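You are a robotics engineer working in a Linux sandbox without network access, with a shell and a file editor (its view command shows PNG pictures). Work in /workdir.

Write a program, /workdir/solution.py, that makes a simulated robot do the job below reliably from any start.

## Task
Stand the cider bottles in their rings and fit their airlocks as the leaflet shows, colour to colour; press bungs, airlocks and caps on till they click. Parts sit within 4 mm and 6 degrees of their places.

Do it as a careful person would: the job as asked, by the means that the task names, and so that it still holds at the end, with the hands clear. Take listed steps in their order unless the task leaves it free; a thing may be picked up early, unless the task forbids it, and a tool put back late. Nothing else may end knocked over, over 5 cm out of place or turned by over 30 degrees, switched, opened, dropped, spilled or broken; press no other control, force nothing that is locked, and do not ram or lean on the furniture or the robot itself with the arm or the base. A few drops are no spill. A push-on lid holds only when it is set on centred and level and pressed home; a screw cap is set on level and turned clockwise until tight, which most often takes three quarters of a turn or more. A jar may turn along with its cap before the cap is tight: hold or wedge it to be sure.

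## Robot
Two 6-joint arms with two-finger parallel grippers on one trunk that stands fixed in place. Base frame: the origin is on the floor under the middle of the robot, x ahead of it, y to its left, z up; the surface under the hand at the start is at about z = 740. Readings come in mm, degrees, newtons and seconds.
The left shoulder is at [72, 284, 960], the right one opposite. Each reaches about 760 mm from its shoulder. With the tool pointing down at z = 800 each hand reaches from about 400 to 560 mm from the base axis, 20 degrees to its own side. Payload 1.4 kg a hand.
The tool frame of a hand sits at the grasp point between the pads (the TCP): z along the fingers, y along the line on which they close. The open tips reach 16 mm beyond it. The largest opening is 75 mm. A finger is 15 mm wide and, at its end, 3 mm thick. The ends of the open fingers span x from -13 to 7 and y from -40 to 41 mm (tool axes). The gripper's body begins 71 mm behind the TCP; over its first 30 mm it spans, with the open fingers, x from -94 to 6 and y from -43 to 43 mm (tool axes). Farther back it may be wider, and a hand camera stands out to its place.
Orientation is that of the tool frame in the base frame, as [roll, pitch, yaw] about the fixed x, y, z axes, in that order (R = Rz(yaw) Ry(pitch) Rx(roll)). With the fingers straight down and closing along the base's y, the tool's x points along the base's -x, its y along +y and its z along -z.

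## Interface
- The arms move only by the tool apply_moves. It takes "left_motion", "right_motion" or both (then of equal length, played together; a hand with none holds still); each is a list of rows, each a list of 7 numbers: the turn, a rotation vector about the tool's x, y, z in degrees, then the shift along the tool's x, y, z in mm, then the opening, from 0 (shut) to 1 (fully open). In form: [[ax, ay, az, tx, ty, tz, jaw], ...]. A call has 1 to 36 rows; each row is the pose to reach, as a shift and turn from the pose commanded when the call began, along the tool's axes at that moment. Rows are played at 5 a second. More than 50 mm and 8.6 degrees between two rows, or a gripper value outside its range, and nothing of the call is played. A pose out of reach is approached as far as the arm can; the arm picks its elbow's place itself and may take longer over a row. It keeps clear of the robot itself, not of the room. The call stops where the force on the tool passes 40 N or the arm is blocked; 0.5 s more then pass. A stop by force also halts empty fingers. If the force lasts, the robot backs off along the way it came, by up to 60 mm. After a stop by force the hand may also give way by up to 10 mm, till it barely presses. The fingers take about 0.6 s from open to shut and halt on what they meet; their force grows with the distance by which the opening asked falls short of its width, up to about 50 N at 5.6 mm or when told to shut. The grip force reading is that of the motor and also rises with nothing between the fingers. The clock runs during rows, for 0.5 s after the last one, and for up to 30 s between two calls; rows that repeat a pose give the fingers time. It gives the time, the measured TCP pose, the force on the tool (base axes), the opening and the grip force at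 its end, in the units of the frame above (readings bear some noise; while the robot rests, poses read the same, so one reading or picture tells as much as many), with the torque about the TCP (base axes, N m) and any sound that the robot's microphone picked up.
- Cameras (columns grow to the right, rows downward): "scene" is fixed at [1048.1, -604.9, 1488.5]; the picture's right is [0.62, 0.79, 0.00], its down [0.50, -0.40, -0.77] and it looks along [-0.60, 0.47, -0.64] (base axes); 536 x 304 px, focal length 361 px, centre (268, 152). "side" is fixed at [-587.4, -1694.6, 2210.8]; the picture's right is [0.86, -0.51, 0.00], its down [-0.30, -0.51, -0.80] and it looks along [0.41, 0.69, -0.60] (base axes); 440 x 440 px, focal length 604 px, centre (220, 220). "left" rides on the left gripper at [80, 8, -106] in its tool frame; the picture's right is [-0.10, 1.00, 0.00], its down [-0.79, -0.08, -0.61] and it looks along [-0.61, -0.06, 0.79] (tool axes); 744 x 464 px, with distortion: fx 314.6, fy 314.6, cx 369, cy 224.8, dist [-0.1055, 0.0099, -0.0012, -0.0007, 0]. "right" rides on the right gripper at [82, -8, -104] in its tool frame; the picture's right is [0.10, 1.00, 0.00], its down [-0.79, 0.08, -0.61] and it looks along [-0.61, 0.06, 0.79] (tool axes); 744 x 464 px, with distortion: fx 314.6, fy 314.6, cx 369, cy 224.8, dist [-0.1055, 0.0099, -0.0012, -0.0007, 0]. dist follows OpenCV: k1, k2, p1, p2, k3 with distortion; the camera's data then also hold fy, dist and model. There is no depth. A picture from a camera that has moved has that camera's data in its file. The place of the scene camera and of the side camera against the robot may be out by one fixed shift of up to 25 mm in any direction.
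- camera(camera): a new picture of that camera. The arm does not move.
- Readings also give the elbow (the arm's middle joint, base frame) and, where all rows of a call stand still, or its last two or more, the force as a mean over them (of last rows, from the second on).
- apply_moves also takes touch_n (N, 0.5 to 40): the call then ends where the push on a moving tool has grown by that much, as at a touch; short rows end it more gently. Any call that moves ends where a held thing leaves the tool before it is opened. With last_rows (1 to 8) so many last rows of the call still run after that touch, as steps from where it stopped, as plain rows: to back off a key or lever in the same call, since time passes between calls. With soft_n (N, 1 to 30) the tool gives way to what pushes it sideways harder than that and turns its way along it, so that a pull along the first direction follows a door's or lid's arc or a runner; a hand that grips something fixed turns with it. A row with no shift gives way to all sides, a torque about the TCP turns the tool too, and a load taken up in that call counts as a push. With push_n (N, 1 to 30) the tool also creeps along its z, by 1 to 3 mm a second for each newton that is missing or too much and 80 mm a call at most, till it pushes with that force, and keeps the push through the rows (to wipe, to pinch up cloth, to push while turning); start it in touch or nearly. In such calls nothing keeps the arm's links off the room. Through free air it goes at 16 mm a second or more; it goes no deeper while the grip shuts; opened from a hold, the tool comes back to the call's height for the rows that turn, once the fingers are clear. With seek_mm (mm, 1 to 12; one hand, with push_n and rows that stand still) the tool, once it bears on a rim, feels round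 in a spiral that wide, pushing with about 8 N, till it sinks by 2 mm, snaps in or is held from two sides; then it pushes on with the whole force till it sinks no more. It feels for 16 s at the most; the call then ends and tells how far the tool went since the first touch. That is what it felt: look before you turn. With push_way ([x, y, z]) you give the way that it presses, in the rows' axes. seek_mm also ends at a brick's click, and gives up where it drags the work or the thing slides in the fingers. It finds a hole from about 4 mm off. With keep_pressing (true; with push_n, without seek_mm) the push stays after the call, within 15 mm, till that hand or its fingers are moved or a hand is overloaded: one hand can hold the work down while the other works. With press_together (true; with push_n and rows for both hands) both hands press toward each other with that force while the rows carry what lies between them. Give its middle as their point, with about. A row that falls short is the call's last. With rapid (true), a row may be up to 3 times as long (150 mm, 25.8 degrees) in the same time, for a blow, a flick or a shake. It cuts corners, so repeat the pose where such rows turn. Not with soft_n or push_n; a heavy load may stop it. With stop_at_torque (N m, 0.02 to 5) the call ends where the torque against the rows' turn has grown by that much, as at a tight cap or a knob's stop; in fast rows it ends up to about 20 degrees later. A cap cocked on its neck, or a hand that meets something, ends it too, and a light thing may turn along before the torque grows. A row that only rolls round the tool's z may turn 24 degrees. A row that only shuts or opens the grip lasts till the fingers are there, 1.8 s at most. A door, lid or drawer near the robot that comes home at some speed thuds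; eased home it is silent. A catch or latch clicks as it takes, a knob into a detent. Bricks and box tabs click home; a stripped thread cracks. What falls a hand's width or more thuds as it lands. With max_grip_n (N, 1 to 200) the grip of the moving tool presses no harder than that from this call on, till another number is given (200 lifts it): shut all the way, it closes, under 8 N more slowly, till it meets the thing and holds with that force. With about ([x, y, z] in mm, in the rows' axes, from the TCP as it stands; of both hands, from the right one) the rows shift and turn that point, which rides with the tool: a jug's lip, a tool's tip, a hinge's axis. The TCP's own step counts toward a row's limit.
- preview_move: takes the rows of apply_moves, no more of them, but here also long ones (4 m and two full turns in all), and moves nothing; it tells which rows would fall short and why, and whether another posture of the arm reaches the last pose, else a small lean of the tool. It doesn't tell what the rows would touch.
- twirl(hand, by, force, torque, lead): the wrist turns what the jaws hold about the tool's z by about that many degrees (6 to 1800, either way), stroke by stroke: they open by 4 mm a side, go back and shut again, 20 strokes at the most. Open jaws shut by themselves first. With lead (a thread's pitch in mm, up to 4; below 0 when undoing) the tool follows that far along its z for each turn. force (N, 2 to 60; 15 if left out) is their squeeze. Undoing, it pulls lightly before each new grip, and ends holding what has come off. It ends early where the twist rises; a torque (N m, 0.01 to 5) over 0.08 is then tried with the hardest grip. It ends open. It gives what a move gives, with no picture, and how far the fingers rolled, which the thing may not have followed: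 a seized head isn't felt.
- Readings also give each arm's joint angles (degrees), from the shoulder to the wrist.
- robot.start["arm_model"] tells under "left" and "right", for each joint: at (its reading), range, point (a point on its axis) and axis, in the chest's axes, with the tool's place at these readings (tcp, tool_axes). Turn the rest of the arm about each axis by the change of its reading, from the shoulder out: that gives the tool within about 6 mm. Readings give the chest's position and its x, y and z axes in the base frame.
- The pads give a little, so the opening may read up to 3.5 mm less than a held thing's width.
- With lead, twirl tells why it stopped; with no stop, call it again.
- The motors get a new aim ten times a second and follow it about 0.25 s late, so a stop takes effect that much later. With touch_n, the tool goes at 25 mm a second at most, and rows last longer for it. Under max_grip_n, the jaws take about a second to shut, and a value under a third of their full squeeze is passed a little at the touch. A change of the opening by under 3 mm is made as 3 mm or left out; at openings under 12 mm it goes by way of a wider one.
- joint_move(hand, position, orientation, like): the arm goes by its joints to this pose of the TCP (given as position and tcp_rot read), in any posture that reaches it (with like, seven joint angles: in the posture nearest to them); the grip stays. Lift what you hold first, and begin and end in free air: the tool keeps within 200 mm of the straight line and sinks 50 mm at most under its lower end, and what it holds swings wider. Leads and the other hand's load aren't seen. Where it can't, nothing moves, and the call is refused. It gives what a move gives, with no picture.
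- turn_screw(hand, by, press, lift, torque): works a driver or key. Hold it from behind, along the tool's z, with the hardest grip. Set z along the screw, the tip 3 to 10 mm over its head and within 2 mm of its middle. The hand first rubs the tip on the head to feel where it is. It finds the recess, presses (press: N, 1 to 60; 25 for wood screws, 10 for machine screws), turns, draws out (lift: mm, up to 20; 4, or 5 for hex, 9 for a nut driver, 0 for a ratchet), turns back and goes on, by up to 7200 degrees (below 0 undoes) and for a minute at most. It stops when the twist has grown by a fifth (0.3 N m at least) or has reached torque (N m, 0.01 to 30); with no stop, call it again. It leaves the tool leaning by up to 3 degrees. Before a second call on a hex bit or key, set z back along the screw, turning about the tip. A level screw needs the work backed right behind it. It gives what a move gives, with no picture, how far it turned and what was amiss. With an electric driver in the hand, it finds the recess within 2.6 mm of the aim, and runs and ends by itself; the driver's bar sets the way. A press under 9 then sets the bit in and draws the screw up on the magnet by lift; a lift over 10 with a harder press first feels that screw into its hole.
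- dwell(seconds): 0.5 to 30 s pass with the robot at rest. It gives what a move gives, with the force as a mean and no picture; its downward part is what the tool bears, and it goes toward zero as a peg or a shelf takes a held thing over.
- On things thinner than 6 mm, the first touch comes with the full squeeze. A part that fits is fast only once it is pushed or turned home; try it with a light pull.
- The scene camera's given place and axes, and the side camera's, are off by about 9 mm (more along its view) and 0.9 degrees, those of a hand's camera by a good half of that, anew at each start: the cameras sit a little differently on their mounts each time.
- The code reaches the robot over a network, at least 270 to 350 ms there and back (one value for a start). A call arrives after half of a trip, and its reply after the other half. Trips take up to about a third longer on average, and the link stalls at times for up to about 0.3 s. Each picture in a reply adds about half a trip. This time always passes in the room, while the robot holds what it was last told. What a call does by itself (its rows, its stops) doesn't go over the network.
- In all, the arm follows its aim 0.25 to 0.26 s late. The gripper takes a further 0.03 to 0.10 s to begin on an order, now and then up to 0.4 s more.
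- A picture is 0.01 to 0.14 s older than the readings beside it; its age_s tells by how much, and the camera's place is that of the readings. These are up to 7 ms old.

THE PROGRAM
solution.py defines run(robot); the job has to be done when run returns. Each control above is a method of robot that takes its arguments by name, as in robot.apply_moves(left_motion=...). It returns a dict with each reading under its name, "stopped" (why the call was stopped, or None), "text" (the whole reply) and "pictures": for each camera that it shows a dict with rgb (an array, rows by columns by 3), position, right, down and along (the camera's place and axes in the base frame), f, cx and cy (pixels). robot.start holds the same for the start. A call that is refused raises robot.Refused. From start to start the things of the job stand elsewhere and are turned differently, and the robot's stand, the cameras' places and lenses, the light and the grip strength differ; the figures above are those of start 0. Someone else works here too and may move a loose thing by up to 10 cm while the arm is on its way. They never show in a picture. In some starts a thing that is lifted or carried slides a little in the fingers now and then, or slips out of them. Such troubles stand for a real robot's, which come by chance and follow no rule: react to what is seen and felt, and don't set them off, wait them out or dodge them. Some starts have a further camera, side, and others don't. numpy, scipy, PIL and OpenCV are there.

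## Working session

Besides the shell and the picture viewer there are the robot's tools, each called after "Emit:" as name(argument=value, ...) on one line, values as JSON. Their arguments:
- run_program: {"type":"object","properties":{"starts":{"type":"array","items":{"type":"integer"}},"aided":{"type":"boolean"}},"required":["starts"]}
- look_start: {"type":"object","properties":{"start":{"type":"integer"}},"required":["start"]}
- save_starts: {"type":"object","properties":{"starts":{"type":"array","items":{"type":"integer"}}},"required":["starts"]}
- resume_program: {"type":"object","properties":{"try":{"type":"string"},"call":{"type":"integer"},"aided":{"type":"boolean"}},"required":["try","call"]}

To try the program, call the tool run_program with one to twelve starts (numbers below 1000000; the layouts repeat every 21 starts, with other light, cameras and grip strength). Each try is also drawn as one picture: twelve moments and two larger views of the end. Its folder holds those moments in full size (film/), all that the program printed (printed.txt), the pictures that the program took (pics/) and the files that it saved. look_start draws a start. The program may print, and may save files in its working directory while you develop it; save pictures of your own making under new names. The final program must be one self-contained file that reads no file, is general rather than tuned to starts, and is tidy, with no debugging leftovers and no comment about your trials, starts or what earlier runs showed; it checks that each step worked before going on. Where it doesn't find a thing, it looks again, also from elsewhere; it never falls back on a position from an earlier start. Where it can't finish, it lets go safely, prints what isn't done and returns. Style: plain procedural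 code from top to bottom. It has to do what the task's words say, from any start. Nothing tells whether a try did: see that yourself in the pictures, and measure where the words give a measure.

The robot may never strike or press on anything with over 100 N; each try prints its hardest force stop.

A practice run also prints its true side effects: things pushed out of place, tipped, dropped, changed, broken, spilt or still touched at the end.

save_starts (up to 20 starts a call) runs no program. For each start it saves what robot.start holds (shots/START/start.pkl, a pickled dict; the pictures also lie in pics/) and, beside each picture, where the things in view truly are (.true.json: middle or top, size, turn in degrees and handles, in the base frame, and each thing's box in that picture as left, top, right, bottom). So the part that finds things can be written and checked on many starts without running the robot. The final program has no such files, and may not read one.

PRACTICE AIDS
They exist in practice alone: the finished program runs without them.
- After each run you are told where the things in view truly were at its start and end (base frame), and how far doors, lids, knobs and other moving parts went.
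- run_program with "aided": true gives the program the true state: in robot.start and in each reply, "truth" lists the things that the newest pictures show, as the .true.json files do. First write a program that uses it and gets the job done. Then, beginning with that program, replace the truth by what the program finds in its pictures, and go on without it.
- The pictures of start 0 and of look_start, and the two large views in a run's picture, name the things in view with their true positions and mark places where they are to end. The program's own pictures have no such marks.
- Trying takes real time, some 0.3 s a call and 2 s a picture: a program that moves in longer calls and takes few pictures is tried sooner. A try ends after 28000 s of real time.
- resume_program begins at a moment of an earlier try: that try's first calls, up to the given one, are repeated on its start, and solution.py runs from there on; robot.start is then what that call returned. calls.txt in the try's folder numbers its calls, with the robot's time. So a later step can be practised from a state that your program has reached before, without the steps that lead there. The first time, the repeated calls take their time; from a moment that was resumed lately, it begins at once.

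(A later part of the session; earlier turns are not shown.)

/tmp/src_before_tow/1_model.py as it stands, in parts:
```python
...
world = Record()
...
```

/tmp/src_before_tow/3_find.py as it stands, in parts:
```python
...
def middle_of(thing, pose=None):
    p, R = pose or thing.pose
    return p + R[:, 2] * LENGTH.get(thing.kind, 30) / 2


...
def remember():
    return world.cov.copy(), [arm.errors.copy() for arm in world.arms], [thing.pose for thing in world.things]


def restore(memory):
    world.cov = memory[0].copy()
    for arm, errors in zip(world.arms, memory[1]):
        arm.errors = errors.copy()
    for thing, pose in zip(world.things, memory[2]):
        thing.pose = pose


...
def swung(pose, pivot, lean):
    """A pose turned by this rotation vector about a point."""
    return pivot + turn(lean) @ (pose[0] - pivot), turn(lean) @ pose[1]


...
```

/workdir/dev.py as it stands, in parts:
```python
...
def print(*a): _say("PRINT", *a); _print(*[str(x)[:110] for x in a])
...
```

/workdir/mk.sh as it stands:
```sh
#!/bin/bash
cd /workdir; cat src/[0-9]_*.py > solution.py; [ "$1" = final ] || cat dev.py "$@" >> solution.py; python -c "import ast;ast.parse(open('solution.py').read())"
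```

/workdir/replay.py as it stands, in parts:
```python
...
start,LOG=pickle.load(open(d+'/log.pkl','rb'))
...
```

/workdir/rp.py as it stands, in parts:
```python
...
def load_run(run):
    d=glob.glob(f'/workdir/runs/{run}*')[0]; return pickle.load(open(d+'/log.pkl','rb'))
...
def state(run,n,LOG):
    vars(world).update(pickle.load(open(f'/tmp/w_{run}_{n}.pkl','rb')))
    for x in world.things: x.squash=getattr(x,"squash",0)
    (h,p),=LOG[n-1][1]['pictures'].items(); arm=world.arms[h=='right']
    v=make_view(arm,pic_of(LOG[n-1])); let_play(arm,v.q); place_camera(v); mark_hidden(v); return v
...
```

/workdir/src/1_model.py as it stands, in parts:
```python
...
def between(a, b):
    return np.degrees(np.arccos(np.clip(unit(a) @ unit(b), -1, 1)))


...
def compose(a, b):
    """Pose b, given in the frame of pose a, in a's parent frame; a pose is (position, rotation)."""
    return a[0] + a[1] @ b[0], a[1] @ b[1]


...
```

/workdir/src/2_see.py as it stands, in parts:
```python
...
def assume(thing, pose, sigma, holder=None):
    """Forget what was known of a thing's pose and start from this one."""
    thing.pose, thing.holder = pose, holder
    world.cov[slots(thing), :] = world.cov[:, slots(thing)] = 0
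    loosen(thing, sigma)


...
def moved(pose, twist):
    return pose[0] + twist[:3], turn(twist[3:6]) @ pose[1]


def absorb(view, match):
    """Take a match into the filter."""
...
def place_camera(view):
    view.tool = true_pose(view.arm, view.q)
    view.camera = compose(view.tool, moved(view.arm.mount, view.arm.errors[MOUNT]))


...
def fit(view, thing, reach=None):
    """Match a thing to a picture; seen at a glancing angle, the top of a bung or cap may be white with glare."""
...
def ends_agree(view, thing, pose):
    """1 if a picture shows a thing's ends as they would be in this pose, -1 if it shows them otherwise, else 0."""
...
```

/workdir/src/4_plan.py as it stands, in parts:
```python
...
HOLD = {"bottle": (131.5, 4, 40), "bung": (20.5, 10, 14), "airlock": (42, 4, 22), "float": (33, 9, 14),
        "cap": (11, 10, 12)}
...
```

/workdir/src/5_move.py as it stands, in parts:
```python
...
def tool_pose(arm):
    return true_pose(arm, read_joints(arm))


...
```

View /workdir/view/a.png

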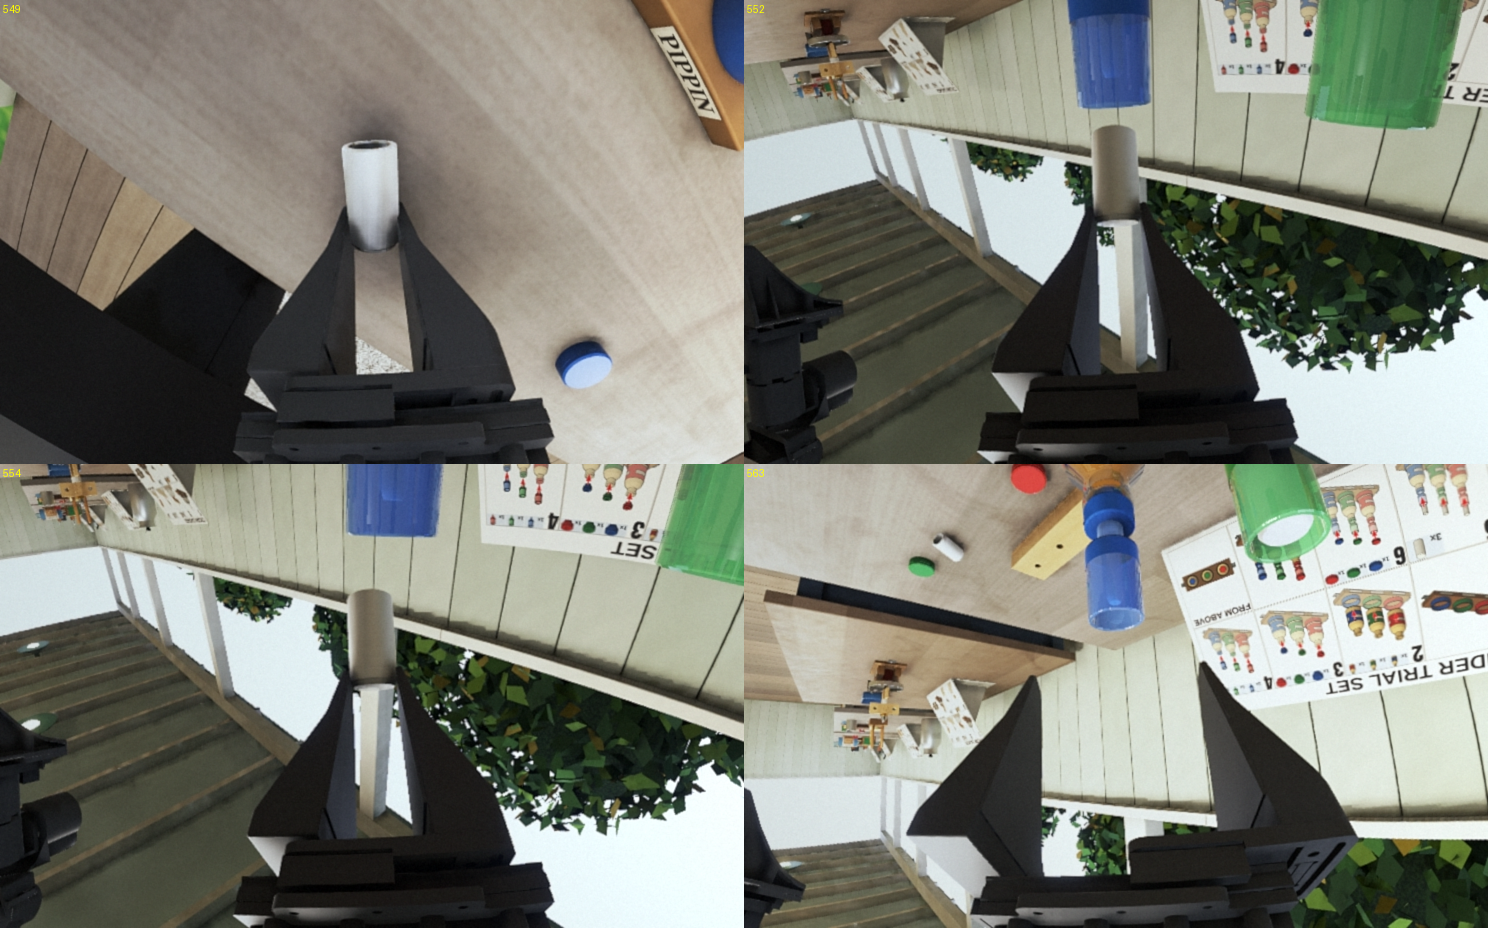

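```bash
cd /workdir && export OMP_NUM_THREADS=1 && time python replay.py 072_start750315 552 554 && cat > t99.py <<'E'
from rp import *
np.set_printoptions(suppress=True,precision=1,linewidth=200)
run='072_start750315'; start,LOG=load_run(run)
for n in (552,554):
    v=state(run,n,LOG); arm=v.arm; thing=arm.load
    for t in world.things: t.doubted=getattr(t,'doubted',False)
    mem=remember(); base=thing.pose
    print(n,'held',base[0],base[1][:,2],'width',arm.width, [ (t['centre'],t['tilt']) for t in LOG[n-1][1]['truth'] if 'float' in t['name']])
    for lean,slide in ((0,0),(-15,0),(15,0),(-30,0),(30,0),(-45,0),(45,0),(0,-9),(0,9)):
        pose=moved(swung(base,HOLD['float'][1]*Z,Y*lean),np.r_[base[1][:,2]*slide,0*X])
        assume(thing,pose,[4,1,4,3,8,3],arm); m=fit(v,thing)
        if m:
            absorb(v,m); P=compose(tool_pose(arm),thing.pose)
            print(lean,slide,'%.2f n%d s%.1f'%(m.score,m.count,m.surprise),middle_of(thing,P),round(between(P[1][:,2],Z)), 'ends',ends_agree(v,thing,m.pose))
        restore(mem); place_camera(v)
E
python t99.py; grep -n "^def fit" -B2 -A62 src/2_see.py
```

```text
552 held [33.9  1.5 14.2] [-1.  -0.  -0.2] width 21.1 [([490.0, -93.0, 1017.0], 35), ([502.0, 99.0, 959.0], 0), ([500.0, -1.0, 959.0], 0)]
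0 0 0.52 n47 s5.0 [ 482.6  -81.  1007.5] 5 ends 0
-15 0 0.49 n44 s3.7 [ 477.4  -85.  1014.9] 10 ends 0
15 0 0.53 n48 s3.1 [ 473.   -80.8 1015.8] 19 ends 0
-30 0 0.32 n29 s4.0 [ 481.2  -85.  1006.5] 12 ends 0
30 0 0.44 n40 s3.2 [ 473.1  -79.7 1014.9] 40 ends -1
-45 0 0.74 n67 s2.2 [ 485.6  -89.1 1018.1] 41 ends 0
45 0 0.49 n43 s4.4 [ 471.5  -79.4 1013.4] 48 ends -1
0 -9 0.41 n37 s3.1 [ 480.1  -78.8 1006. ] 7 ends 0
0 9 0.54 n49 s1.8 [ 474.3  -76.6 1035.1] 2 ends 0
554 held [44.6  7.4 21.9] [-1.  -0.1 -0.2] width 21.1 [([504.0, -113.0, 1033.0], 38), ([502.0, 99.0, 959.0], 0), ([500.0, -1.0, 959.0], 0)]
0 0 0.59 n53 s7.0 [ 486.8 -100.5 1029.5] 2 ends 0
-15 0 0.52 n47 s6.4 [ 495.9 -108.9 1030.5] 11 ends 0
15 0 0.60 n54 s6.0 [ 481.2  -94.3 1028.4] 23 ends -1
-30 0 0.67 n58 s4.6 [ 513.7 -119.  1037.2] 39 ends 0
30 0 0.57 n51 s5.2 [ 482.9  -92.8 1027.7] 35 ends -1
-45 0 0.62 n52 s3.3 [ 511.9 -117.  1035.2] 55 ends 0
45 0 0.62 n56 s6.2 [ 476.8  -89.4 1023.4] 52 ends 1
0 -9 0.52 n47 s9.2 [ 489.3 -109.5 1009.3] 6 ends 0
0 9 0.47 n42 s4.8 [ 495.6 -106.3 1031.6] 1 ends 0
373-
374-
375:def fit(view, thing, reach=None):
376-    """Match a thing to a picture; seen at a glancing angle, the top of a bung or cap may be white with glare."""
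377-    match, pose = fit_outline(view, thing, reach), pose_in(view, thing)
378-    if thing.kind in ("bung", "cap") and not (match and match.score > 0.9):
379-        if 0 < pose[1][:, 2] @ unit(view.camera[0] - compose(pose, (Z * LENGTH[thing.kind], np.eye(3)))[0]) < 0.55:
380-            matches = filter(None, (match, fit_outline(view, thing, reach, glare=True)))
381-            return max(matches, key=lambda m: m.score, default=None)
382-    return match
383-
384-
385:def fit_outline(view, thing, reach, glare=False):
386-    """Fit a thing's outline to the picture, starting from and held by what the filter knows.
387-
388-    The unknowns are its shift and turn, the edge bias, this outline's own shift and bias, and its squash.
389-    """
390-    start = pose_in(view, thing)
391-    line = outline(view, thing, start, glare)
392-    if len(line.points) < 10 or line.share < 0.25:
393-        return None
394-    A = sensitivity(view, thing, start)
395-    scale = view.lens["f"] / norm(line.points.mean(0) - view.camera[0])
396-    own = np.array([0.25, 0.25, 0.2 + 0.12 * scale]) + scale * {"ring": 1.0, "rack": 0.5}.get(thing.kind, 0)
397-    prior = A @ world.cov @ A.T + np.diag(np.r_[np.zeros(7), own, 0.3 * squash_of(thing)] ** 2)
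398-    bias, jaws = view.arm.errors[BIAS], view.tool[1][:, 1]
399-    twist, pose = np.zeros(11), start
400-    for span in (None, 4, 2.5, 2):
401-        slope = np.stack([((project(view, line.points + 0.05 * axis) - line.pixels) * line.normals).sum(1) / 0.05
402-                          for axis in (X, Y, Z)], 1)
403-        ones, spokes = np.ones(len(slope)), line.points - pose[0]
404-        squeeze = (spokes @ jaws) * (slope @ jaws)
405-        J = np.c_[slope, np.radians(np.cross(spokes, slope)), ones, line.normals, ones, squeeze]
406-        if span is None:
407-            reach = reach or np.clip(3.5 * np.sqrt(np.percentile(((J @ prior) * J).sum(1), 80)), 3, 70)
408-            shift, quality = best_shift(view, thing.colour, line, reach)
409-            if quality < 0.3:
410-                return None
411-            misses, weights = line.normals @ shift, ones / 4
412-        else:
413-            offsets, found = edge_offsets(view, thing.colour, line, span + (span == 4) * min(reach / 8, 3))
414-            misses = offsets - bias - J[:, 6:] @ twist[6:]
415-            weights = found / 0.25 * min(1, 60 / len(ones))
416-        target, trust = misses + J @ twist, weights
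417-        for _ in range(4):
418-            info = J.T @ (J * trust[:, None])
419-            ease = np.linalg.inv(np.eye(11) + info @ prior)
420-            pull = ease @ (J.T @ (trust * target))
421-            misses = target - J @ prior @ pull
422-            trust = weights / (1 + (misses / ((span or 4) * 0.3)) ** 2)
423-        twist = prior @ pull
424-        pose = moved(start, twist)
425-        if span != 2:
426-            line = outline(view, thing, pose, glare)
427-            if len(line.points) < 10:
428-                return None
429-    good = found & (np.abs(misses) < 0.7 + 0.2 * scale)
430-    return Record(score=good.mean(), count=good.sum(), surprise=np.sqrt(max(pull @ twist, 0)), pose=pose, line=line,
431-                  A=A, pull=pull, weight=ease @ info)
432-
433-
434-def in_plain_view(view, thing, pose):
435-    """A mask of the pixels at which neither the hand nor a nearer thing would hide this thing."""
436-    free = (view.behind_palm if thing.holder else view.behind_hand) == 0
437-    return free & ((view.nearest > norm(pose[0] - view.camera[0])) | (view.owner == thing.slot))
438-
439-
440-def looks_right(view, thing, match):
441-    """Whether a fitted outline is filled as this kind of thing would be."""
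442-    if thing.colour != "white":
443-        floor, least, most = {"ring": (0.25, 0.15, 0.92), "bottle": (0.08, 0.55, 1)}.get(thing.kind, (0.08, 0.7, 1))
444-        region = match.line.coloured[match.line.ids] & in_plain_view(view, thing, match.pose)
445-        inside = unpacked(view.tints[thing.colour][region])
446-        if not len(inside) or not least <= (inside > floor).mean() <= most:
447-            return False
real	2m13.956s
user	2m3.100s
sys	0m1.812s
```

```bash
cd /workdir && bash mk.sh final && cp solution.py final_073.py && rm -rf src_073 && cp -r src src_073 && wc -l solution.py && awk 'length>120' solution.py; python - <<'E'
import ast,re,collections
src=open('solution.py').read(); t=ast.parse(src)
names=collections.Counter(n.id for n in ast.walk(t) if isinstance(n,ast.Name) and isinstance(n.ctx,ast.Load))
for n in t.body:
    if isinstance(n,(ast.FunctionDef,ast.ClassDef)) and not names[n.name]: print('unused',n.name)
    if isinstance(n,ast.Assign):
        for x in ast.walk(n.targets[0]):
            if isinstance(x,ast.Name) and not names[x.id]: print('unused',x.id)
print(re.findall(r'.*(?:open\(|pickle|truth|trial|debug|TODO|start \d).*',src))
E
sed -n 1,60p solution.py
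```

```text
2406 solution.py
unused run
[]
"""Stand the cider bottles in their rings and fit bungs, airlocks, floats and caps to them.

The hand cameras match outlines of known shapes; one Kalman filter keeps the poses of all things
together with the errors of both arms and cameras.  Units: mm, degrees, newtons; base frame.
"""
import itertools

import cv2
import numpy as np

X, Y, Z = np.eye(3)
TABLE = 740.0
TRAY = TABLE + 20
COLOURS = ("red", "green", "blue")
HUES = (None, *COLOURS, "yellow", "white")
STEPS = ("bottle", "bung", "airlock", "float", "cap")


class Record:
    """A plain bundle of named values."""

    def __init__(self, **values):
        vars(self).update(values)


class Setback(Exception):
    """A step did not work; the message says how."""


world = Record()


# ---------------------------------------------------------------- geometry

def turn(vector):
    """Rotation matrix of a rotation vector."""
    return cv2.Rodrigues(np.radians(np.asarray(vector, float)))[0]


def angles(R):
    """Rotation vector of a rotation matrix."""
    return np.degrees(cv2.Rodrigues(np.ascontiguousarray(R))[0].ravel())


def norm(v):
    return np.sqrt((v * v).sum(-1))


def unit(v):
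    return v / (norm(v)[..., None] + 1e-12)


def heading(v):
    return np.degrees(np.arctan2(v[..., 1], v[..., 0]))


def level(angle):
    """Horizontal unit vector(s) with this heading."""
    a = np.radians(angle)
    return np.stack([np.cos(a), np.sin(a), 0 * a], -1)
```

Emit:
run_program(starts=[389802,224911,237407,401418,896830,728306,945300,867454,231008,263412,417826])

```text
start 389802: the program ran to its end; ended at 1278 s after 689 calls; force stops 0; side effects: none; picture: runs/073_start389802/film.png
truly, at the start (base frame, mm): red trial bottle middle [316.0, 210.0, 812.0], turned -42.0 degrees; airlock float middle [316.0, -224.0, 762.0], turned 169.0 degrees; green trial bottle middle [641.0, -34.0, 812.0], turned 47.0 degrees; airlock float middle [488.0, -501.0, 762.0], turned 174.0 degrees; blue trial bottle middle [628.0, 107.0, 812.0], turned 46.0 degrees; airlock float middle [739.0, -301.0, 762.0], turned -62.0 degrees; red bung middle [262.0, -297.0, 753.0], turned -41.0 degrees; red airlock middle [524.0, -539.0, 757.0], turned 75.0 degrees; red airlock cap middle [336.0, -394.0, 747.0], turned -163.0 degrees; green bung middle [321.0, -492.0, 753.0], turned -78.0 degrees; green airlock middle [522.0, -249.0, 757.0], turned -110.0 degrees; green airlock cap middle [495.0, -595.0, 747.0], turned 54.0 degrees; blue bung middle [532.0, -426.0, 753.0], turned -126.0 degrees; blue airlock middle [599.0, -146.0, 757.0], turned -10.0 degrees; blue airlock cap middle [463.0, -331.0, 747.0], turned 29.0 degrees
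truly, at the end (base frame, mm): red trial bottle middle [499.0, 50.0, 832.0], turned -66.0 degrees; airlock float middle [501.0, -152.0, 959.0], turned 147.0 degrees; green trial bottle middle [499.0, -50.0, 832.0], turned 53.0 degrees; airlock float middle [500.0, -49.0, 959.0], turned -132.0 degrees; blue trial bottle middle [501.0, -151.0, 832.0], turned 34.0 degrees; airlock float middle [500.0, 51.0, 959.0], turned 35.0 degrees; red bung middle [499.0, 50.0, 906.0], turned -73.0 degrees; red airlock middle [499.0, 50.0, 944.0], turned 1.0 degrees; red airlock cap middle [499.0, 50.0, 983.0], turned -84.0 degrees; green bung middle [499.0, -50.0, 906.0], turned 14.0 degrees; green airlock middle [499.0, -50.0, 944.0], turned 86.0 degrees; green airlock cap middle [499.0, -50.0, 983.0], turned 119.0 degrees; blue bung middle [501.0, -151.0, 906.0], turned -93.0 degrees; blue airlock middle [501.0, -151.0, 944.0], turned 104.0 degrees; blue airlock cap middle [501.0, -151.0, 983.0], turned 51.0 degrees
blue airlock: it slipped from the fingers
All three bottles are fitted.

start 224911: the program ran to its end; ended at 1148 s after 606 calls; force stops 0; side effects: none; picture: runs/073_start224911/film.png
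truly, at the start (base frame, mm): red trial bottle middle [383.0, 270.0, 812.0], turned 114.0 degrees; airlock float middle [385.0, 109.0, 762.0], turned 156.0 degrees; green trial bottle middle [633.0, 67.0, 812.0], turned -15.0 degrees; airlock float middle [437.0, -283.0, 762.0], turned 41.0 degrees; blue trial bottle middle [666.0, 365.0, 812.0], turned 40.0 degrees; airlock float middle [503.0, -267.0, 762.0], turned 58.0 degrees; red bung middle [576.0, -28.0, 753.0], turned -114.0 degrees; red airlock middle [452.0, -200.0, 757.0], turned -46.0 degrees; red airlock cap middle [372.0, -11.0, 747.0], turned -5.0 degrees; green bung middle [728.0, -132.0, 753.0], turned -27.0 degrees; green airlock middle [400.0, -365.0, 757.0], turned 130.0 degrees; green airlock cap middle [285.0, -328.0, 747.0], turned 9.0 degrees; blue bung middle [694.0, -278.0, 753.0], turned -174.0 degrees; blue airlock middle [339.0, -335.0, 757.0], turned -46.0 degrees; blue airlock cap middle [672.0, -54.0, 747.0], turned 130.0 degrees
truly, at the end (base frame, mm): red trial bottle middle [500.0, 199.0, 832.0], turned 106.0 degrees; airlock float middle [501.0, -2.0, 959.0], turned 128.0 degrees; green trial bottle middle [501.0, 99.0, 832.0], turned -17.0 degrees; airlock float middle [502.0, 100.0, 959.0], turned 61.0 degrees; blue trial bottle middle [501.0, -1.0, 832.0], turned -1.0 degrees; airlock float middle [501.0, 199.0, 959.0], turned 97.0 degrees; red bung middle [500.0, 199.0, 906.0], turned -118.0 degrees; red airlock middle [500.0, 199.0, 944.0], turned 147.0 degrees; red airlock cap middle [500.0, 199.0, 983.0], turned 27.0 degrees; green bung middle [501.0, 99.0, 906.0], turned -1.0 degrees; green airlock middle [501.0, 99.0, 944.0], turned -132.0 degrees; green airlock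 cap middle [501.0, 99.0, 983.0], turned 56.0 degrees; blue bung middle [501.0, -1.0, 906.0], turned -89.0 degrees; blue airlock middle [501.0, -1.0, 944.0], turned 119.0 degrees; blue airlock cap middle [501.0, -1.0, 983.0], turned 142.0 degrees
All three bottles are fitted.

start 237407: the program ran to its end; ended at 1288 s after 661 calls; force stops 0; side effects: none; picture: runs/073_start237407/film.png
truly, at the start (base frame, mm): red trial bottle middle [652.0, 566.0, 812.0], turned 3.0 degrees; airlock float middle [710.0, 194.0, 762.0], turned 17.0 degrees; green trial bottle middle [315.0, 297.0, 812.0], turned -94.0 degrees; airlock float middle [415.0, 122.0, 762.0], turned -8.0 degrees; blue trial bottle middle [375.0, 572.0, 812.0], turned -60.0 degrees; airlock float middle [585.0, 269.0, 762.0], turned -3.0 degrees; red bung middle [609.0, -137.0, 753.0], turned -59.0 degrees; red airlock middle [635.0, 155.0, 757.0], turned -158.0 degrees; red airlock cap middle [327.0, 11.0, 747.0], turned 59.0 degrees; green bung middle [443.0, -168.0, 753.0], turned -64.0 degrees; green airlock middle [638.0, -220.0, 757.0], turned -63.0 degrees; green airlock cap middle [320.0, 140.0, 747.0], turned -121.0 degrees; blue bung middle [489.0, -104.0, 753.0], turned 65.0 degrees; blue airlock middle [409.0, 203.0, 757.0], turned -126.0 degrees; blue airlock cap middle [645.0, 331.0, 747.0], turned 136.0 degrees
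truly, at the end (base frame, mm): red trial bottle middle [499.0, 401.0, 832.0], turned -8.0 degrees; airlock float middle [500.0, 402.0, 959.0], turned 49.0 degrees; green trial bottle middle [499.0, 300.0, 832.0], turned -74.0 degrees; airlock float middle [498.0, 199.0, 959.0], turned -14.0 degrees; blue trial bottle middle [500.0, 199.0, 832.0], turned -114.0 degrees; airlock float middle [497.0, 298.0, 959.0], turned 0.0 degrees; red bung middle [499.0, 401.0, 906.0], turned -11.0 degrees; red airlock middle [499.0, 401.0, 944.0], turned -154.0 degrees; red airlock cap middle [499.0, 401.0, 983.0], turned 122.0 degrees; green bung middle [499.0, 300.0, 906.0], turned -21.0 degrees; green airlock middle [499.0, 300.0, 944.0], turned -174.0 degrees; green airlock cap middle [499.0, 300.0, 983.0], turned -89.0 degrees; blue bung middle [500.0, 199.0, 906.0], turned 79.0 degrees; blue airlock middle [500.0, 199.0, 944.0], turned -175.0 degrees; blue airlock cap middle [500.0, 199.0, 983.0], turned 119.0 degrees
red airlock: it has moved
All three bottles are fitted.

start 401418: the program ran to its end; ended at 1280 s after 670 calls; force stops 0; side effects: none; picture: runs/073_start401418/film.png
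truly, at the start (base frame, mm): red trial bottle middle [318.0, 293.0, 812.0], turned 141.0 degrees; airlock float middle [376.0, -337.0, 762.0], turned -30.0 degrees; green trial bottle middle [598.0, 430.0, 812.0], turned -20.0 degrees; airlock float middle [379.0, 189.0, 762.0], turned -4.0 degrees; blue trial bottle middle [440.0, 383.0, 812.0], turned 132.0 degrees; airlock float middle [368.0, -383.0, 762.0], turned 164.0 degrees; red bung middle [713.0, -319.0, 753.0], turned -15.0 degrees; red airlock middle [475.0, -441.0, 757.0], turned -128.0 degrees; red airlock cap middle [547.0, -342.0, 747.0], turned -136.0 degrees; green bung middle [625.0, -393.0, 753.0], turned 76.0 degrees; green airlock middle [637.0, 56.0, 757.0], turned 70.0 degrees; green airlock cap middle [314.0, -169.0, 747.0], turned -105.0 degrees; blue bung middle [369.0, -33.0, 753.0], turned -147.0 degrees; blue airlock middle [707.0, -170.0, 757.0], turned -88.0 degrees; blue airlock cap middle [666.0, -63.0, 747.0], turned -104.0 degrees
truly, at the end (base frame, mm): red trial bottle middle [499.0, 199.0, 832.0], turned 110.0 degrees; airlock float middle [502.0, -2.0, 959.0], turned -25.0 degrees; green trial bottle middle [499.0, 99.0, 832.0], turned -58.0 degrees; airlock float middle [499.0, 200.0, 959.0], turned 2.0 degrees; blue trial bottle middle [500.0, 0.0, 832.0], turned 86.0 degrees; airlock float middle [498.0, 99.0, 959.0], turned -127.0 degrees; red bung middle [499.0, 199.0, 906.0], turned 58.0 degrees; red airlock middle [499.0, 199.0, 944.0], turned 134.0 degrees; red airlock cap middle [499.0, 199.0, 983.0], turned -53.0 degrees; green bung middle [499.0, 99.0, 906.0], turned 128.0 degrees; green airlock middle [499.0, 99.0, 944.0], turned 138.0 degrees; green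 airlock cap middle [499.0, 99.0, 983.0], turned -68.0 degrees; blue bung middle [500.0, 0.0, 906.0], turned -136.0 degrees; blue airlock middle [500.0, 0.0, 944.0], turned -149.0 degrees; blue airlock cap middle [500.0, 0.0, 983.0], turned -84.0 degrees
green airlock: it has moved
All three bottles are fitted.

start 896830: the program ran to its end; ended at 1265 s after 634 calls; force stops 0; side effects: none; picture: runs/073_start896830/film.png
truly, at the start (base frame, mm): red trial bottle middle [329.0, 678.0, 812.0], turned 75.0 degrees; airlock float middle [726.0, 338.0, 762.0], turned -26.0 degrees; green trial bottle middle [-4.0, 742.0, 812.0], turned 27.0 degrees; airlock float middle [488.0, 293.0, 762.0], turned 170.0 degrees; blue trial bottle middle [74.0, 649.0, 812.0], turned -171.0 degrees; airlock float middle [388.0, 488.0, 762.0], turned -143.0 degrees; red bung middle [565.0, 44.0, 753.0], turned 175.0 degrees; red airlock middle [415.0, 274.0, 757.0], turned -98.0 degrees; red airlock cap middle [762.0, 189.0, 747.0], turned 41.0 degrees; green bung middle [542.0, 524.0, 753.0], turned 126.0 degrees; green airlock middle [520.0, 426.0, 757.0], turned 73.0 degrees; green airlock cap middle [508.0, 204.0, 747.0], turned 159.0 degrees; blue bung middle [418.0, 106.0, 753.0], turned -105.0 degrees; blue airlock middle [488.0, 600.0, 758.0], turned 126.0 degrees; blue airlock cap middle [484.0, 545.0, 747.0], turned 132.0 degrees
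truly, at the end (base frame, mm): red trial bottle middle [247.0, 530.0, 832.0], turned 71.0 degrees; airlock float middle [247.0, 532.0, 959.0], turned -50.0 degrees; green trial bottle middle [319.0, 461.0, 832.0], turned -39.0 degrees; airlock float middle [319.0, 461.0, 959.0], turned 173.0 degrees; blue trial bottle middle [388.0, 390.0, 832.0], turned 118.0 degrees; airlock float middle [387.0, 391.0, 959.0], turned 165.0 degrees; red bung middle [247.0, 530.0, 906.0], turned -107.0 degrees; red airlock middle [247.0, 530.0, 944.0], turned 142.0 degrees; red airlock cap middle [247.0, 530.0, 983.0], turned 104.0 degrees; green bung middle [319.0, 461.0, 906.0], turned 133.0 degrees; green airlock middle [319.0, 461.0, 944.0], turned -139.0 degrees; green airlock cap middle [319.0, 461.0, 983.0], turned -156.0 degrees; blue bung middle [388.0, 390.0, 906.0], turned -82.0 degrees; blue airlock middle [388.0, 390.0, 944.0], turned -157.0 degrees; blue airlock cap middle [388.0, 390.0, 983.0], turned 107.0 degrees
red airlock: it has moved
white float: no free way
All three bottles are fitted.

start 728306: the program ran to its end; ended at 1293 s after 673 calls; force stops 0; side effects: none; picture: runs/073_start728306/film.png
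truly, at the start (base frame, mm): red trial bottle middle [421.0, 658.0, 812.0], turned 15.0 degrees; airlock float middle [536.0, 342.0, 762.0], turned -152.0 degrees; green trial bottle middle [555.0, 433.0, 812.0], turned -175.0 degrees; airlock float middle [721.0, -133.0, 762.0], turned -161.0 degrees; blue trial bottle middle [439.0, 491.0, 812.0], turned 1.0 degrees; airlock float middle [300.0, 118.0, 762.0], turned 156.0 degrees; red bung middle [735.0, -84.0, 753.0], turned -80.0 degrees; red airlock middle [620.0, -95.0, 757.0], turned 9.0 degrees; red airlock cap middle [559.0, -305.0, 747.0], turned -27.0 degrees; green bung middle [500.0, -180.0, 753.0], turned 57.0 degrees; green airlock middle [531.0, 110.0, 757.0], turned -131.0 degrees; green airlock cap middle [413.0, -134.0, 747.0], turned 85.0 degrees; blue bung middle [324.0, -59.0, 753.0], turned -131.0 degrees; blue airlock middle [639.0, 232.0, 757.0], turned 22.0 degrees; blue airlock cap middle [271.0, -152.0, 747.0], turned 92.0 degrees
truly, at the end (base frame, mm): red trial bottle middle [450.0, 349.0, 832.0], turned -24.0 degrees; airlock float middle [447.0, 250.0, 959.0], turned 115.0 degrees; green trial bottle middle [449.0, 251.0, 832.0], turned 163.0 degrees; airlock float middle [449.0, 349.0, 959.0], turned -85.0 degrees; blue trial bottle middle [449.0, 150.0, 832.0], turned -47.0 degrees; red bung middle [450.0, 349.0, 906.0], turned -11.0 degrees; red airlock middle [450.0, 349.0, 944.0], turned -176.0 degrees; red airlock cap middle [450.0, 349.0, 983.0], turned 100.0 degrees; green bung middle [449.0, 251.0, 906.0], turned 99.0 degrees; green airlock middle [449.0, 251.0, 944.0], turned 155.0 degrees; green airlock cap middle [449.0, 251.0, 983.0], turned 129.0 degrees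; blue bung middle [449.0, 150.0, 906.0], turned -98.0 degrees; blue airlock middle [449.0, 150.0, 944.0], turned -155.0 degrees; blue airlock cap middle [449.0, 150.0, 983.0], turned 135.0 degrees
blue airlock: it has moved
All three bottles are fitted.

start 945300: the program ran to its end; ended at 1211 s after 619 calls; force stops 0; side effects: none; picture: runs/073_start945300/film.png
truly, at the start (base frame, mm): red trial bottle middle [300.0, 390.0, 812.0], turned -46.0 degrees; airlock float middle [599.0, 64.0, 762.0], turned -158.0 degrees; green trial bottle middle [401.0, 257.0, 812.0], turned 152.0 degrees; airlock float middle [691.0, -13.0, 762.0], turned 84.0 degrees; blue trial bottle middle [698.0, 323.0, 812.0], turned 107.0 degrees; airlock float middle [610.0, -109.0, 762.0], turned 139.0 degrees; red bung middle [452.0, -256.0, 753.0], turned -89.0 degrees; red airlock middle [652.0, -178.0, 757.0], turned -95.0 degrees; red airlock cap middle [518.0, -227.0, 747.0], turned -147.0 degrees; green bung middle [556.0, -467.0, 753.0], turned -137.0 degrees; green airlock middle [502.0, -369.0, 757.0], turned 85.0 degrees; green airlock cap middle [460.0, -497.0, 747.0], turned 53.0 degrees; blue bung middle [442.0, -347.0, 753.0], turned -4.0 degrees; blue airlock middle [689.0, -285.0, 757.0], turned -83.0 degrees; blue airlock cap middle [299.0, -242.0, 747.0], turned 108.0 degrees; airlock rack middle [598.0, -297.0, 755.0], turned -90.0 degrees
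truly, at the end (base frame, mm): red trial bottle middle [499.0, 100.0, 832.0], turned -112.0 degrees; airlock float middle [499.0, -1.0, 959.0], turned -109.0 degrees; green trial bottle middle [499.0, -2.0, 832.0], turned 124.0 degrees; airlock float middle [498.0, 102.0, 959.0], turned 121.0 degrees; blue trial bottle middle [501.0, -102.0, 832.0], turned 62.0 degrees; airlock float middle [500.0, -101.0, 959.0], turned 159.0 degrees; red bung middle [499.0, 100.0, 906.0], turned -49.0 degrees; red airlock middle [499.0, 100.0, 944.0], turned -170.0 degrees; red airlock cap middle [499.0, 100.0, 983.0], turned -114.0 degrees; green bung middle [499.0, -2.0, 906.0], turned -83.0 degrees; green airlock middle [499.0, -2.0, 944.0], turned -145.0 degrees; green airlock cap middle [499.0, -2.0, 983.0], turned 114.0 degrees; blue bung middle [501.0, -102.0, 906.0], turned 27.0 degrees; blue airlock middle [501.0, -102.0, 944.0], turned -126.0 degrees; blue airlock cap middle [501.0, -102.0, 983.0], turned 79.0 degrees
red bung: it lies badly in the fingers
All three bottles are fitted.

start 867454: the program ran to its end; ended at 1301 s after 632 calls; force stops 0; side effects: none; picture: runs/073_start867454/film.png
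truly, at the start (base frame, mm): red trial bottle middle [254.0, 376.0, 812.0], turned 31.0 degrees; airlock float middle [604.0, -92.0, 762.0], turned -86.0 degrees; green trial bottle middle [430.0, 594.0, 812.0], turned -20.0 degrees; airlock float middle [556.0, 168.0, 762.0], turned 19.0 degrees; blue trial bottle middle [586.0, 613.0, 812.0], turned -75.0 degrees; airlock float middle [474.0, 174.0, 762.0], turned 59.0 degrees; red bung middle [401.0, -42.0, 753.0], turned 84.0 degrees; red airlock middle [432.0, 13.0, 757.0], turned -82.0 degrees; red airlock cap middle [628.0, -162.0, 747.0], turned 27.0 degrees; green bung middle [543.0, -220.0, 753.0], turned 33.0 degrees; green airlock middle [612.0, -4.0, 757.0], turned -33.0 degrees; green airlock cap middle [341.0, 30.0, 747.0], turned -33.0 degrees; blue bung middle [688.0, -75.0, 753.0], turned 176.0 degrees; blue airlock middle [642.0, 153.0, 757.0], turned 104.0 degrees; blue airlock cap middle [580.0, 283.0, 747.0], turned 23.0 degrees; airlock rack middle [547.0, 46.0, 755.0], turned -86.0 degrees
truly, at the end (base frame, mm): red trial bottle middle [449.0, 449.0, 832.0], turned 0.0 degrees; airlock float middle [449.0, 449.0, 959.0], turned -11.0 degrees; green trial bottle middle [449.0, 349.0, 832.0], turned -51.0 degrees; airlock float middle [448.0, 350.0, 959.0], turned 102.0 degrees; blue trial bottle middle [450.0, 249.0, 832.0], turned -113.0 degrees; airlock float middle [448.0, 250.0, 959.0], turned -29.0 degrees; red bung middle [449.0, 449.0, 906.0], turned 162.0 degrees; red airlock middle [449.0, 449.0, 944.0], turned 104.0 degrees; red airlock cap middle [449.0, 449.0, 983.0], turned 117.0 degrees; green bung middle [449.0, 349.0, 906.0], turned 89.0 degrees; green airlock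 middle [449.0, 349.0, 944.0], turned 171.0 degrees; green airlock cap middle [449.0, 349.0, 983.0], turned 18.0 degrees; blue bung middle [450.0, 249.0, 906.0], turned -127.0 degrees; blue airlock middle [450.0, 249.0, 944.0], turned 162.0 degrees; blue airlock cap middle [450.0, 249.0, 983.0], turned 78.0 degrees
All three bottles are fitted.

start 231008: the program ran to its end; ended at 1264 s after 652 calls; force stops 0; side effects: none; picture: runs/073_start231008/film.png
truly, at the start (base frame, mm): red trial bottle middle [348.0, 626.0, 812.0], turned 42.0 degrees; airlock float middle [365.0, -272.0, 762.0], turned -139.0 degrees; green trial bottle middle [353.0, 196.0, 812.0], turned 69.0 degrees; airlock float middle [689.0, 47.0, 762.0], turned -157.0 degrees; blue trial bottle middle [405.0, 333.0, 812.0], turned -5.0 degrees; airlock float middle [488.0, -81.0, 762.0], turned 90.0 degrees; red bung middle [570.0, -301.0, 753.0], turned 9.0 degrees; red airlock middle [659.0, 167.0, 757.0], turned 130.0 degrees; red airlock cap middle [385.0, -124.0, 747.0], turned -171.0 degrees; green bung middle [670.0, -42.0, 753.0], turned 92.0 degrees; green airlock middle [685.0, -281.0, 757.0], turned -129.0 degrees; green airlock cap middle [413.0, -38.0, 747.0], turned 127.0 degrees; blue bung middle [703.0, -166.0, 753.0], turned -35.0 degrees; blue airlock middle [504.0, -159.0, 757.0], turned -33.0 degrees; blue airlock cap middle [637.0, -328.0, 747.0], turned 175.0 degrees; airlock rack middle [580.0, -92.0, 755.0], turned -104.0 degrees
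truly, at the end (base frame, mm): red trial bottle middle [500.0, 299.0, 832.0], turned 23.0 degrees; airlock float middle [499.0, 102.0, 959.0], turned -122.0 degrees; green trial bottle middle [501.0, 200.0, 832.0], turned 76.0 degrees; airlock float middle [501.0, 301.0, 959.0], turned -101.0 degrees; blue trial bottle middle [500.0, 100.0, 832.0], turned -35.0 degrees; airlock float middle [499.0, 202.0, 959.0], turned 117.0 degrees; red bung middle [500.0, 299.0, 906.0], turned 94.0 degrees; red airlock middle [500.0, 299.0, 944.0], turned 150.0 degrees; red airlock cap middle [500.0, 299.0, 983.0], turned -118.0 degrees; green bung middle [501.0, 200.0, 906.0], turned 87.0 degrees; green airlock middle [501.0, 200.0, 944.0], turned -125.0 degrees; green airlock cap middle [501.0, 200.0, 983.0], turned 158.0 degrees; blue bung middle [500.0, 100.0, 906.0], turned -15.0 degrees; blue airlock middle [500.0, 100.0, 944.0], turned -178.0 degrees; blue airlock cap middle [500.0, 100.0, 983.0], turned -140.0 degrees
green airlock: it has moved
All three bottles are fitted.

start 263412: the program ran to its end; ended at 1270 s after 636 calls; force stops 0; side effects: none; picture: runs/073_start263412/film.png
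truly, at the start (base frame, mm): red trial bottle middle [308.0, 357.0, 812.0], turned 43.0 degrees; airlock float middle [593.0, 228.0, 762.0], turned -39.0 degrees; green trial bottle middle [421.0, 272.0, 812.0], turned -125.0 degrees; airlock float middle [595.0, -16.0, 762.0], turned 85.0 degrees; blue trial bottle middle [365.0, 156.0, 812.0], turned -176.0 degrees; airlock float middle [710.0, -34.0, 762.0], turned 113.0 degrees; red bung middle [542.0, -431.0, 753.0], turned -129.0 degrees; red airlock middle [469.0, -431.0, 757.0], turned -168.0 degrees; red airlock cap middle [434.0, -288.0, 747.0], turned 81.0 degrees; green bung middle [683.0, -269.0, 753.0], turned -126.0 degrees; green airlock middle [552.0, -303.0, 757.0], turned 151.0 degrees; green airlock cap middle [359.0, 38.0, 747.0], turned -154.0 degrees; blue bung middle [678.0, 39.0, 753.0], turned 162.0 degrees; blue airlock middle [426.0, -196.0, 757.0], turned -142.0 degrees; blue airlock cap middle [282.0, -67.0, 747.0], turned -26.0 degrees; airlock rack middle [610.0, -200.0, 755.0], turned -90.0 degrees
truly, at the end (base frame, mm): red trial bottle middle [501.0, 199.0, 832.0], turned -3.0 degrees; airlock float middle [500.0, 2.0, 959.0], turned -22.0 degrees; green trial bottle middle [502.0, 101.0, 832.0], turned -148.0 degrees; airlock float middle [503.0, 101.0, 959.0], turned 64.0 degrees; blue trial bottle middle [501.0, 0.0, 832.0], turned 162.0 degrees; airlock float middle [501.0, 201.0, 959.0], turned -179.0 degrees; red bung middle [501.0, 199.0, 906.0], turned -39.0 degrees; red airlock middle [501.0, 199.0, 944.0], turned -166.0 degrees; red airlock cap middle [501.0, 199.0, 983.0], turned 133.0 degrees; green bung middle [502.0, 101.0, 906.0], turned -87.0 degrees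; green airlock middle [502.0, 101.0, 944.0], turned -173.0 degrees; green airlock cap middle [502.0, 101.0, 983.0], turned -136.0 degrees; blue bung middle [501.0, 0.0, 906.0], turned 179.0 degrees; blue airlock middle [501.0, 0.0, 944.0], turned -144.0 degrees; blue airlock cap middle [501.0, 0.0, 983.0], turned 10.0 degrees
white float: it is barely in reach
All three bottles are fitted.

start 417826: the program ran to its end; ended at 1143 s after 606 calls; force stops 0; side effects: none; picture: runs/073_start417826/film.png
truly, at the start (base frame, mm): red trial bottle middle [333.0, 676.0, 812.0], turned -108.0 degrees; airlock float middle [332.0, 320.0, 762.0], turned 8.0 degrees; green trial bottle middle [521.0, 682.0, 812.0], turned 90.0 degrees; airlock float middle [273.0, 175.0, 762.0], turned -177.0 degrees; blue trial bottle middle [623.0, 442.0, 812.0], turned 102.0 degrees; airlock float middle [583.0, 215.0, 762.0], turned -74.0 degrees; red bung middle [652.0, -16.0, 753.0], turned 48.0 degrees; red airlock middle [629.0, 103.0, 757.0], turned -27.0 degrees; red airlock cap middle [356.0, 122.0, 747.0], turned 38.0 degrees; green bung middle [629.0, 162.0, 753.0], turned -30.0 degrees; green airlock middle [557.0, 361.0, 757.0], turned -39.0 degrees; green airlock cap middle [249.0, -48.0, 747.0], turned 126.0 degrees; blue bung middle [366.0, -181.0, 753.0], turned -82.0 degrees; blue airlock middle [526.0, 173.0, 757.0], turned -76.0 degrees; blue airlock cap middle [474.0, -177.0, 747.0], turned 94.0 degrees; airlock rack middle [560.0, 50.0, 755.0], turned -90.0 degrees
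truly, at the end (base frame, mm): red trial bottle middle [449.0, 450.0, 832.0], turned -141.0 degrees; airlock float middle [448.0, 349.0, 959.0], turned 11.0 degrees; green trial bottle middle [449.0, 348.0, 832.0], turned 57.0 degrees; airlock float middle [449.0, 249.0, 959.0], turned -146.0 degrees; blue trial bottle middle [449.0, 251.0, 832.0], turned 81.0 degrees; airlock float middle [450.0, 451.0, 959.0], turned -72.0 degrees; red bung middle [449.0, 450.0, 906.0], turned 96.0 degrees; red airlock middle [449.0, 450.0, 944.0], turned -103.0 degrees; red airlock cap middle [449.0, 450.0, 983.0], turned 91.0 degrees; green bung middle [449.0, 348.0, 906.0], turned 40.0 degrees; green airlock middle [449.0, 348.0, 944.0], turned 37.0 degrees; green airlock cap middle [449.0, 348.0, 983.0], turned -155.0 degrees; blue bung middle [449.0, 251.0, 906.0], turned -35.0 degrees; blue airlock middle [449.0, 251.0, 944.0], turned -91.0 degrees; blue airlock cap middle [449.0, 251.0, 983.0], turned 137.0 degrees
red airlock: it is barely in reach
All three bottles are fitted.
```

```bash
cd /workdir && export OMP_NUM_THREADS=1 && cat cups.py; python cups.py 073_start728306:449,150
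```

```text
"""cups.py RUN:x,y ...: for each given stack, crops of its cup from the last close pictures"""
import sys,glob,json,numpy as np,cv2,util
ims=[];labs=[]
for a in sys.argv[1:]:
    run,xy=a.split(':'); P=np.r_[eval(xy),975.]; row=[]
    for f in sorted(glob.glob(f'runs/{run}/pics/*.json'),key=lambda f:int(f.split('/')[-1].split('_')[0])):
        d=json.load(open(f))
        if 'dist' not in d: continue
        R=np.array([d['right'],d['down'],d['along']]); l=R@(P-d['position'])
        if not 40<l[2]<260 or d['position'][2]<1030: continue
        uv=cv2.projectPoints(l[None],np.zeros(3),np.zeros(3),np.array([[d['f'],0,d['cx']],[0,d['fy'],d['cy']],[0,0,1.]]),np.array(d['dist'],float))[0].ravel()
        if not(60<uv[0]<680 and 40<uv[1]<330) or np.hypot(l[0],l[1])>1.3*l[2]: continue
        im=cv2.imread(f[:-4]+'png')[...,::-1]; r=int(50*d['f']/l[2])
        row.append((cv2.resize(cv2.getRectSubPix(np.ascontiguousarray(im),(2*r,2*r),tuple(map(float,uv))),(130,130),interpolation=cv2.INTER_AREA),run[-3:]+' '+f.split('/')[-1][:5]))
    row=row[-20:][::2]; row+=[(np.zeros((130,130,3),np.uint8),'')]*(10-len(row))
    ims+=[r[0] for r in row]; labs+=[r[1] for r in row]
util.sheet(ims,'view/a.png',10,labs)
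```

View /workdir/view/a.png

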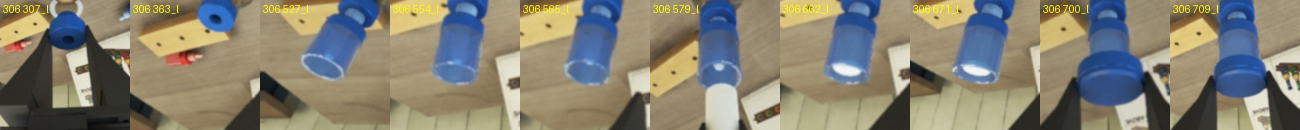

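View /workdir/runs/073_start728306/film.png

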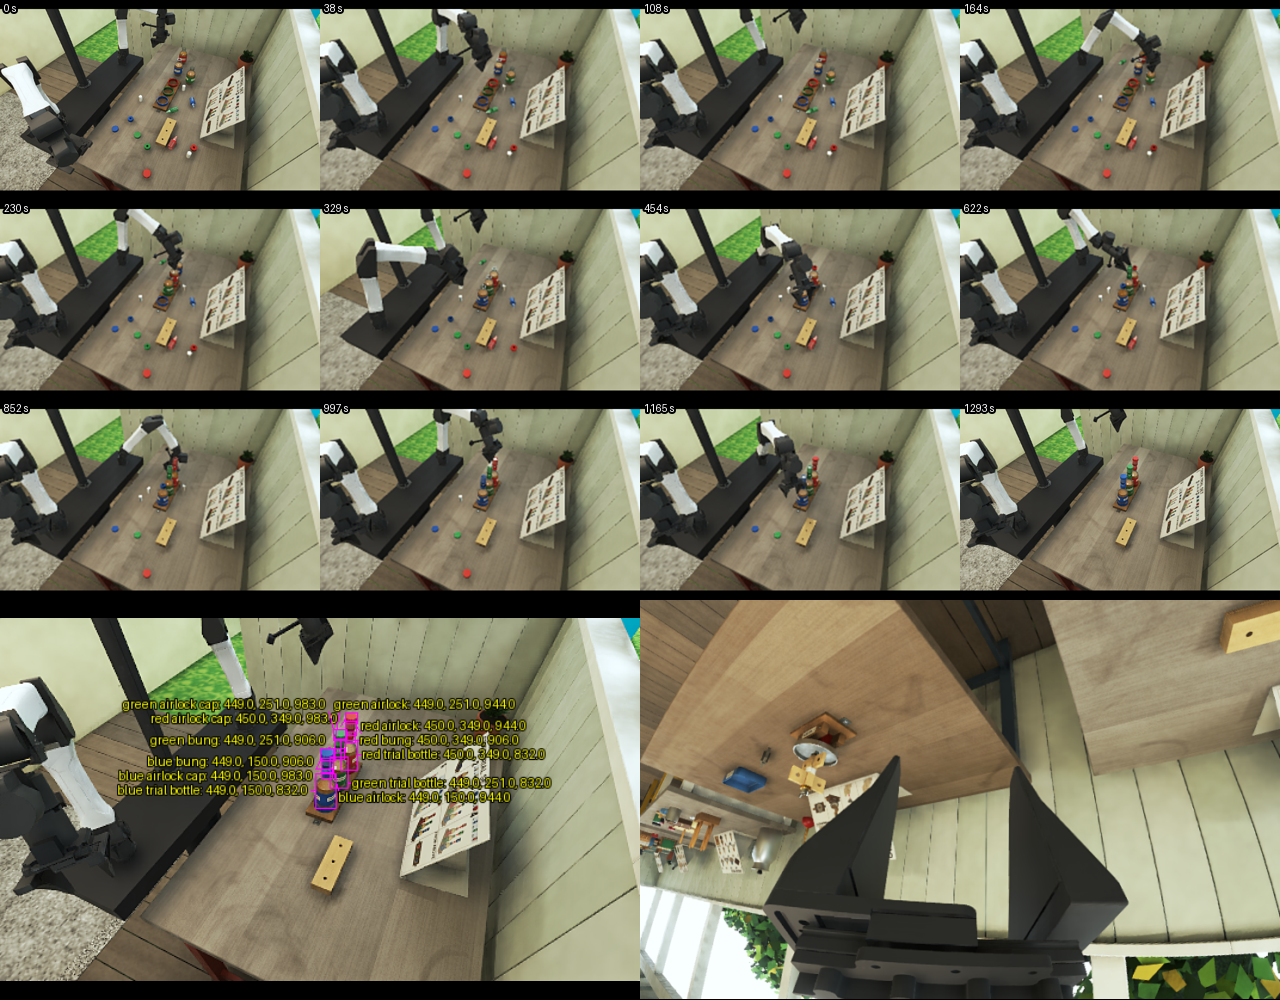

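```bash
cd /workdir && cmp solution.py final_073.py && for s in 578624 246783 256633 919961 760782 235195 866393 272556 500239 738107; do ls -d runs/*_start$s 2>/dev/null; done
```

```text
(no output)
```

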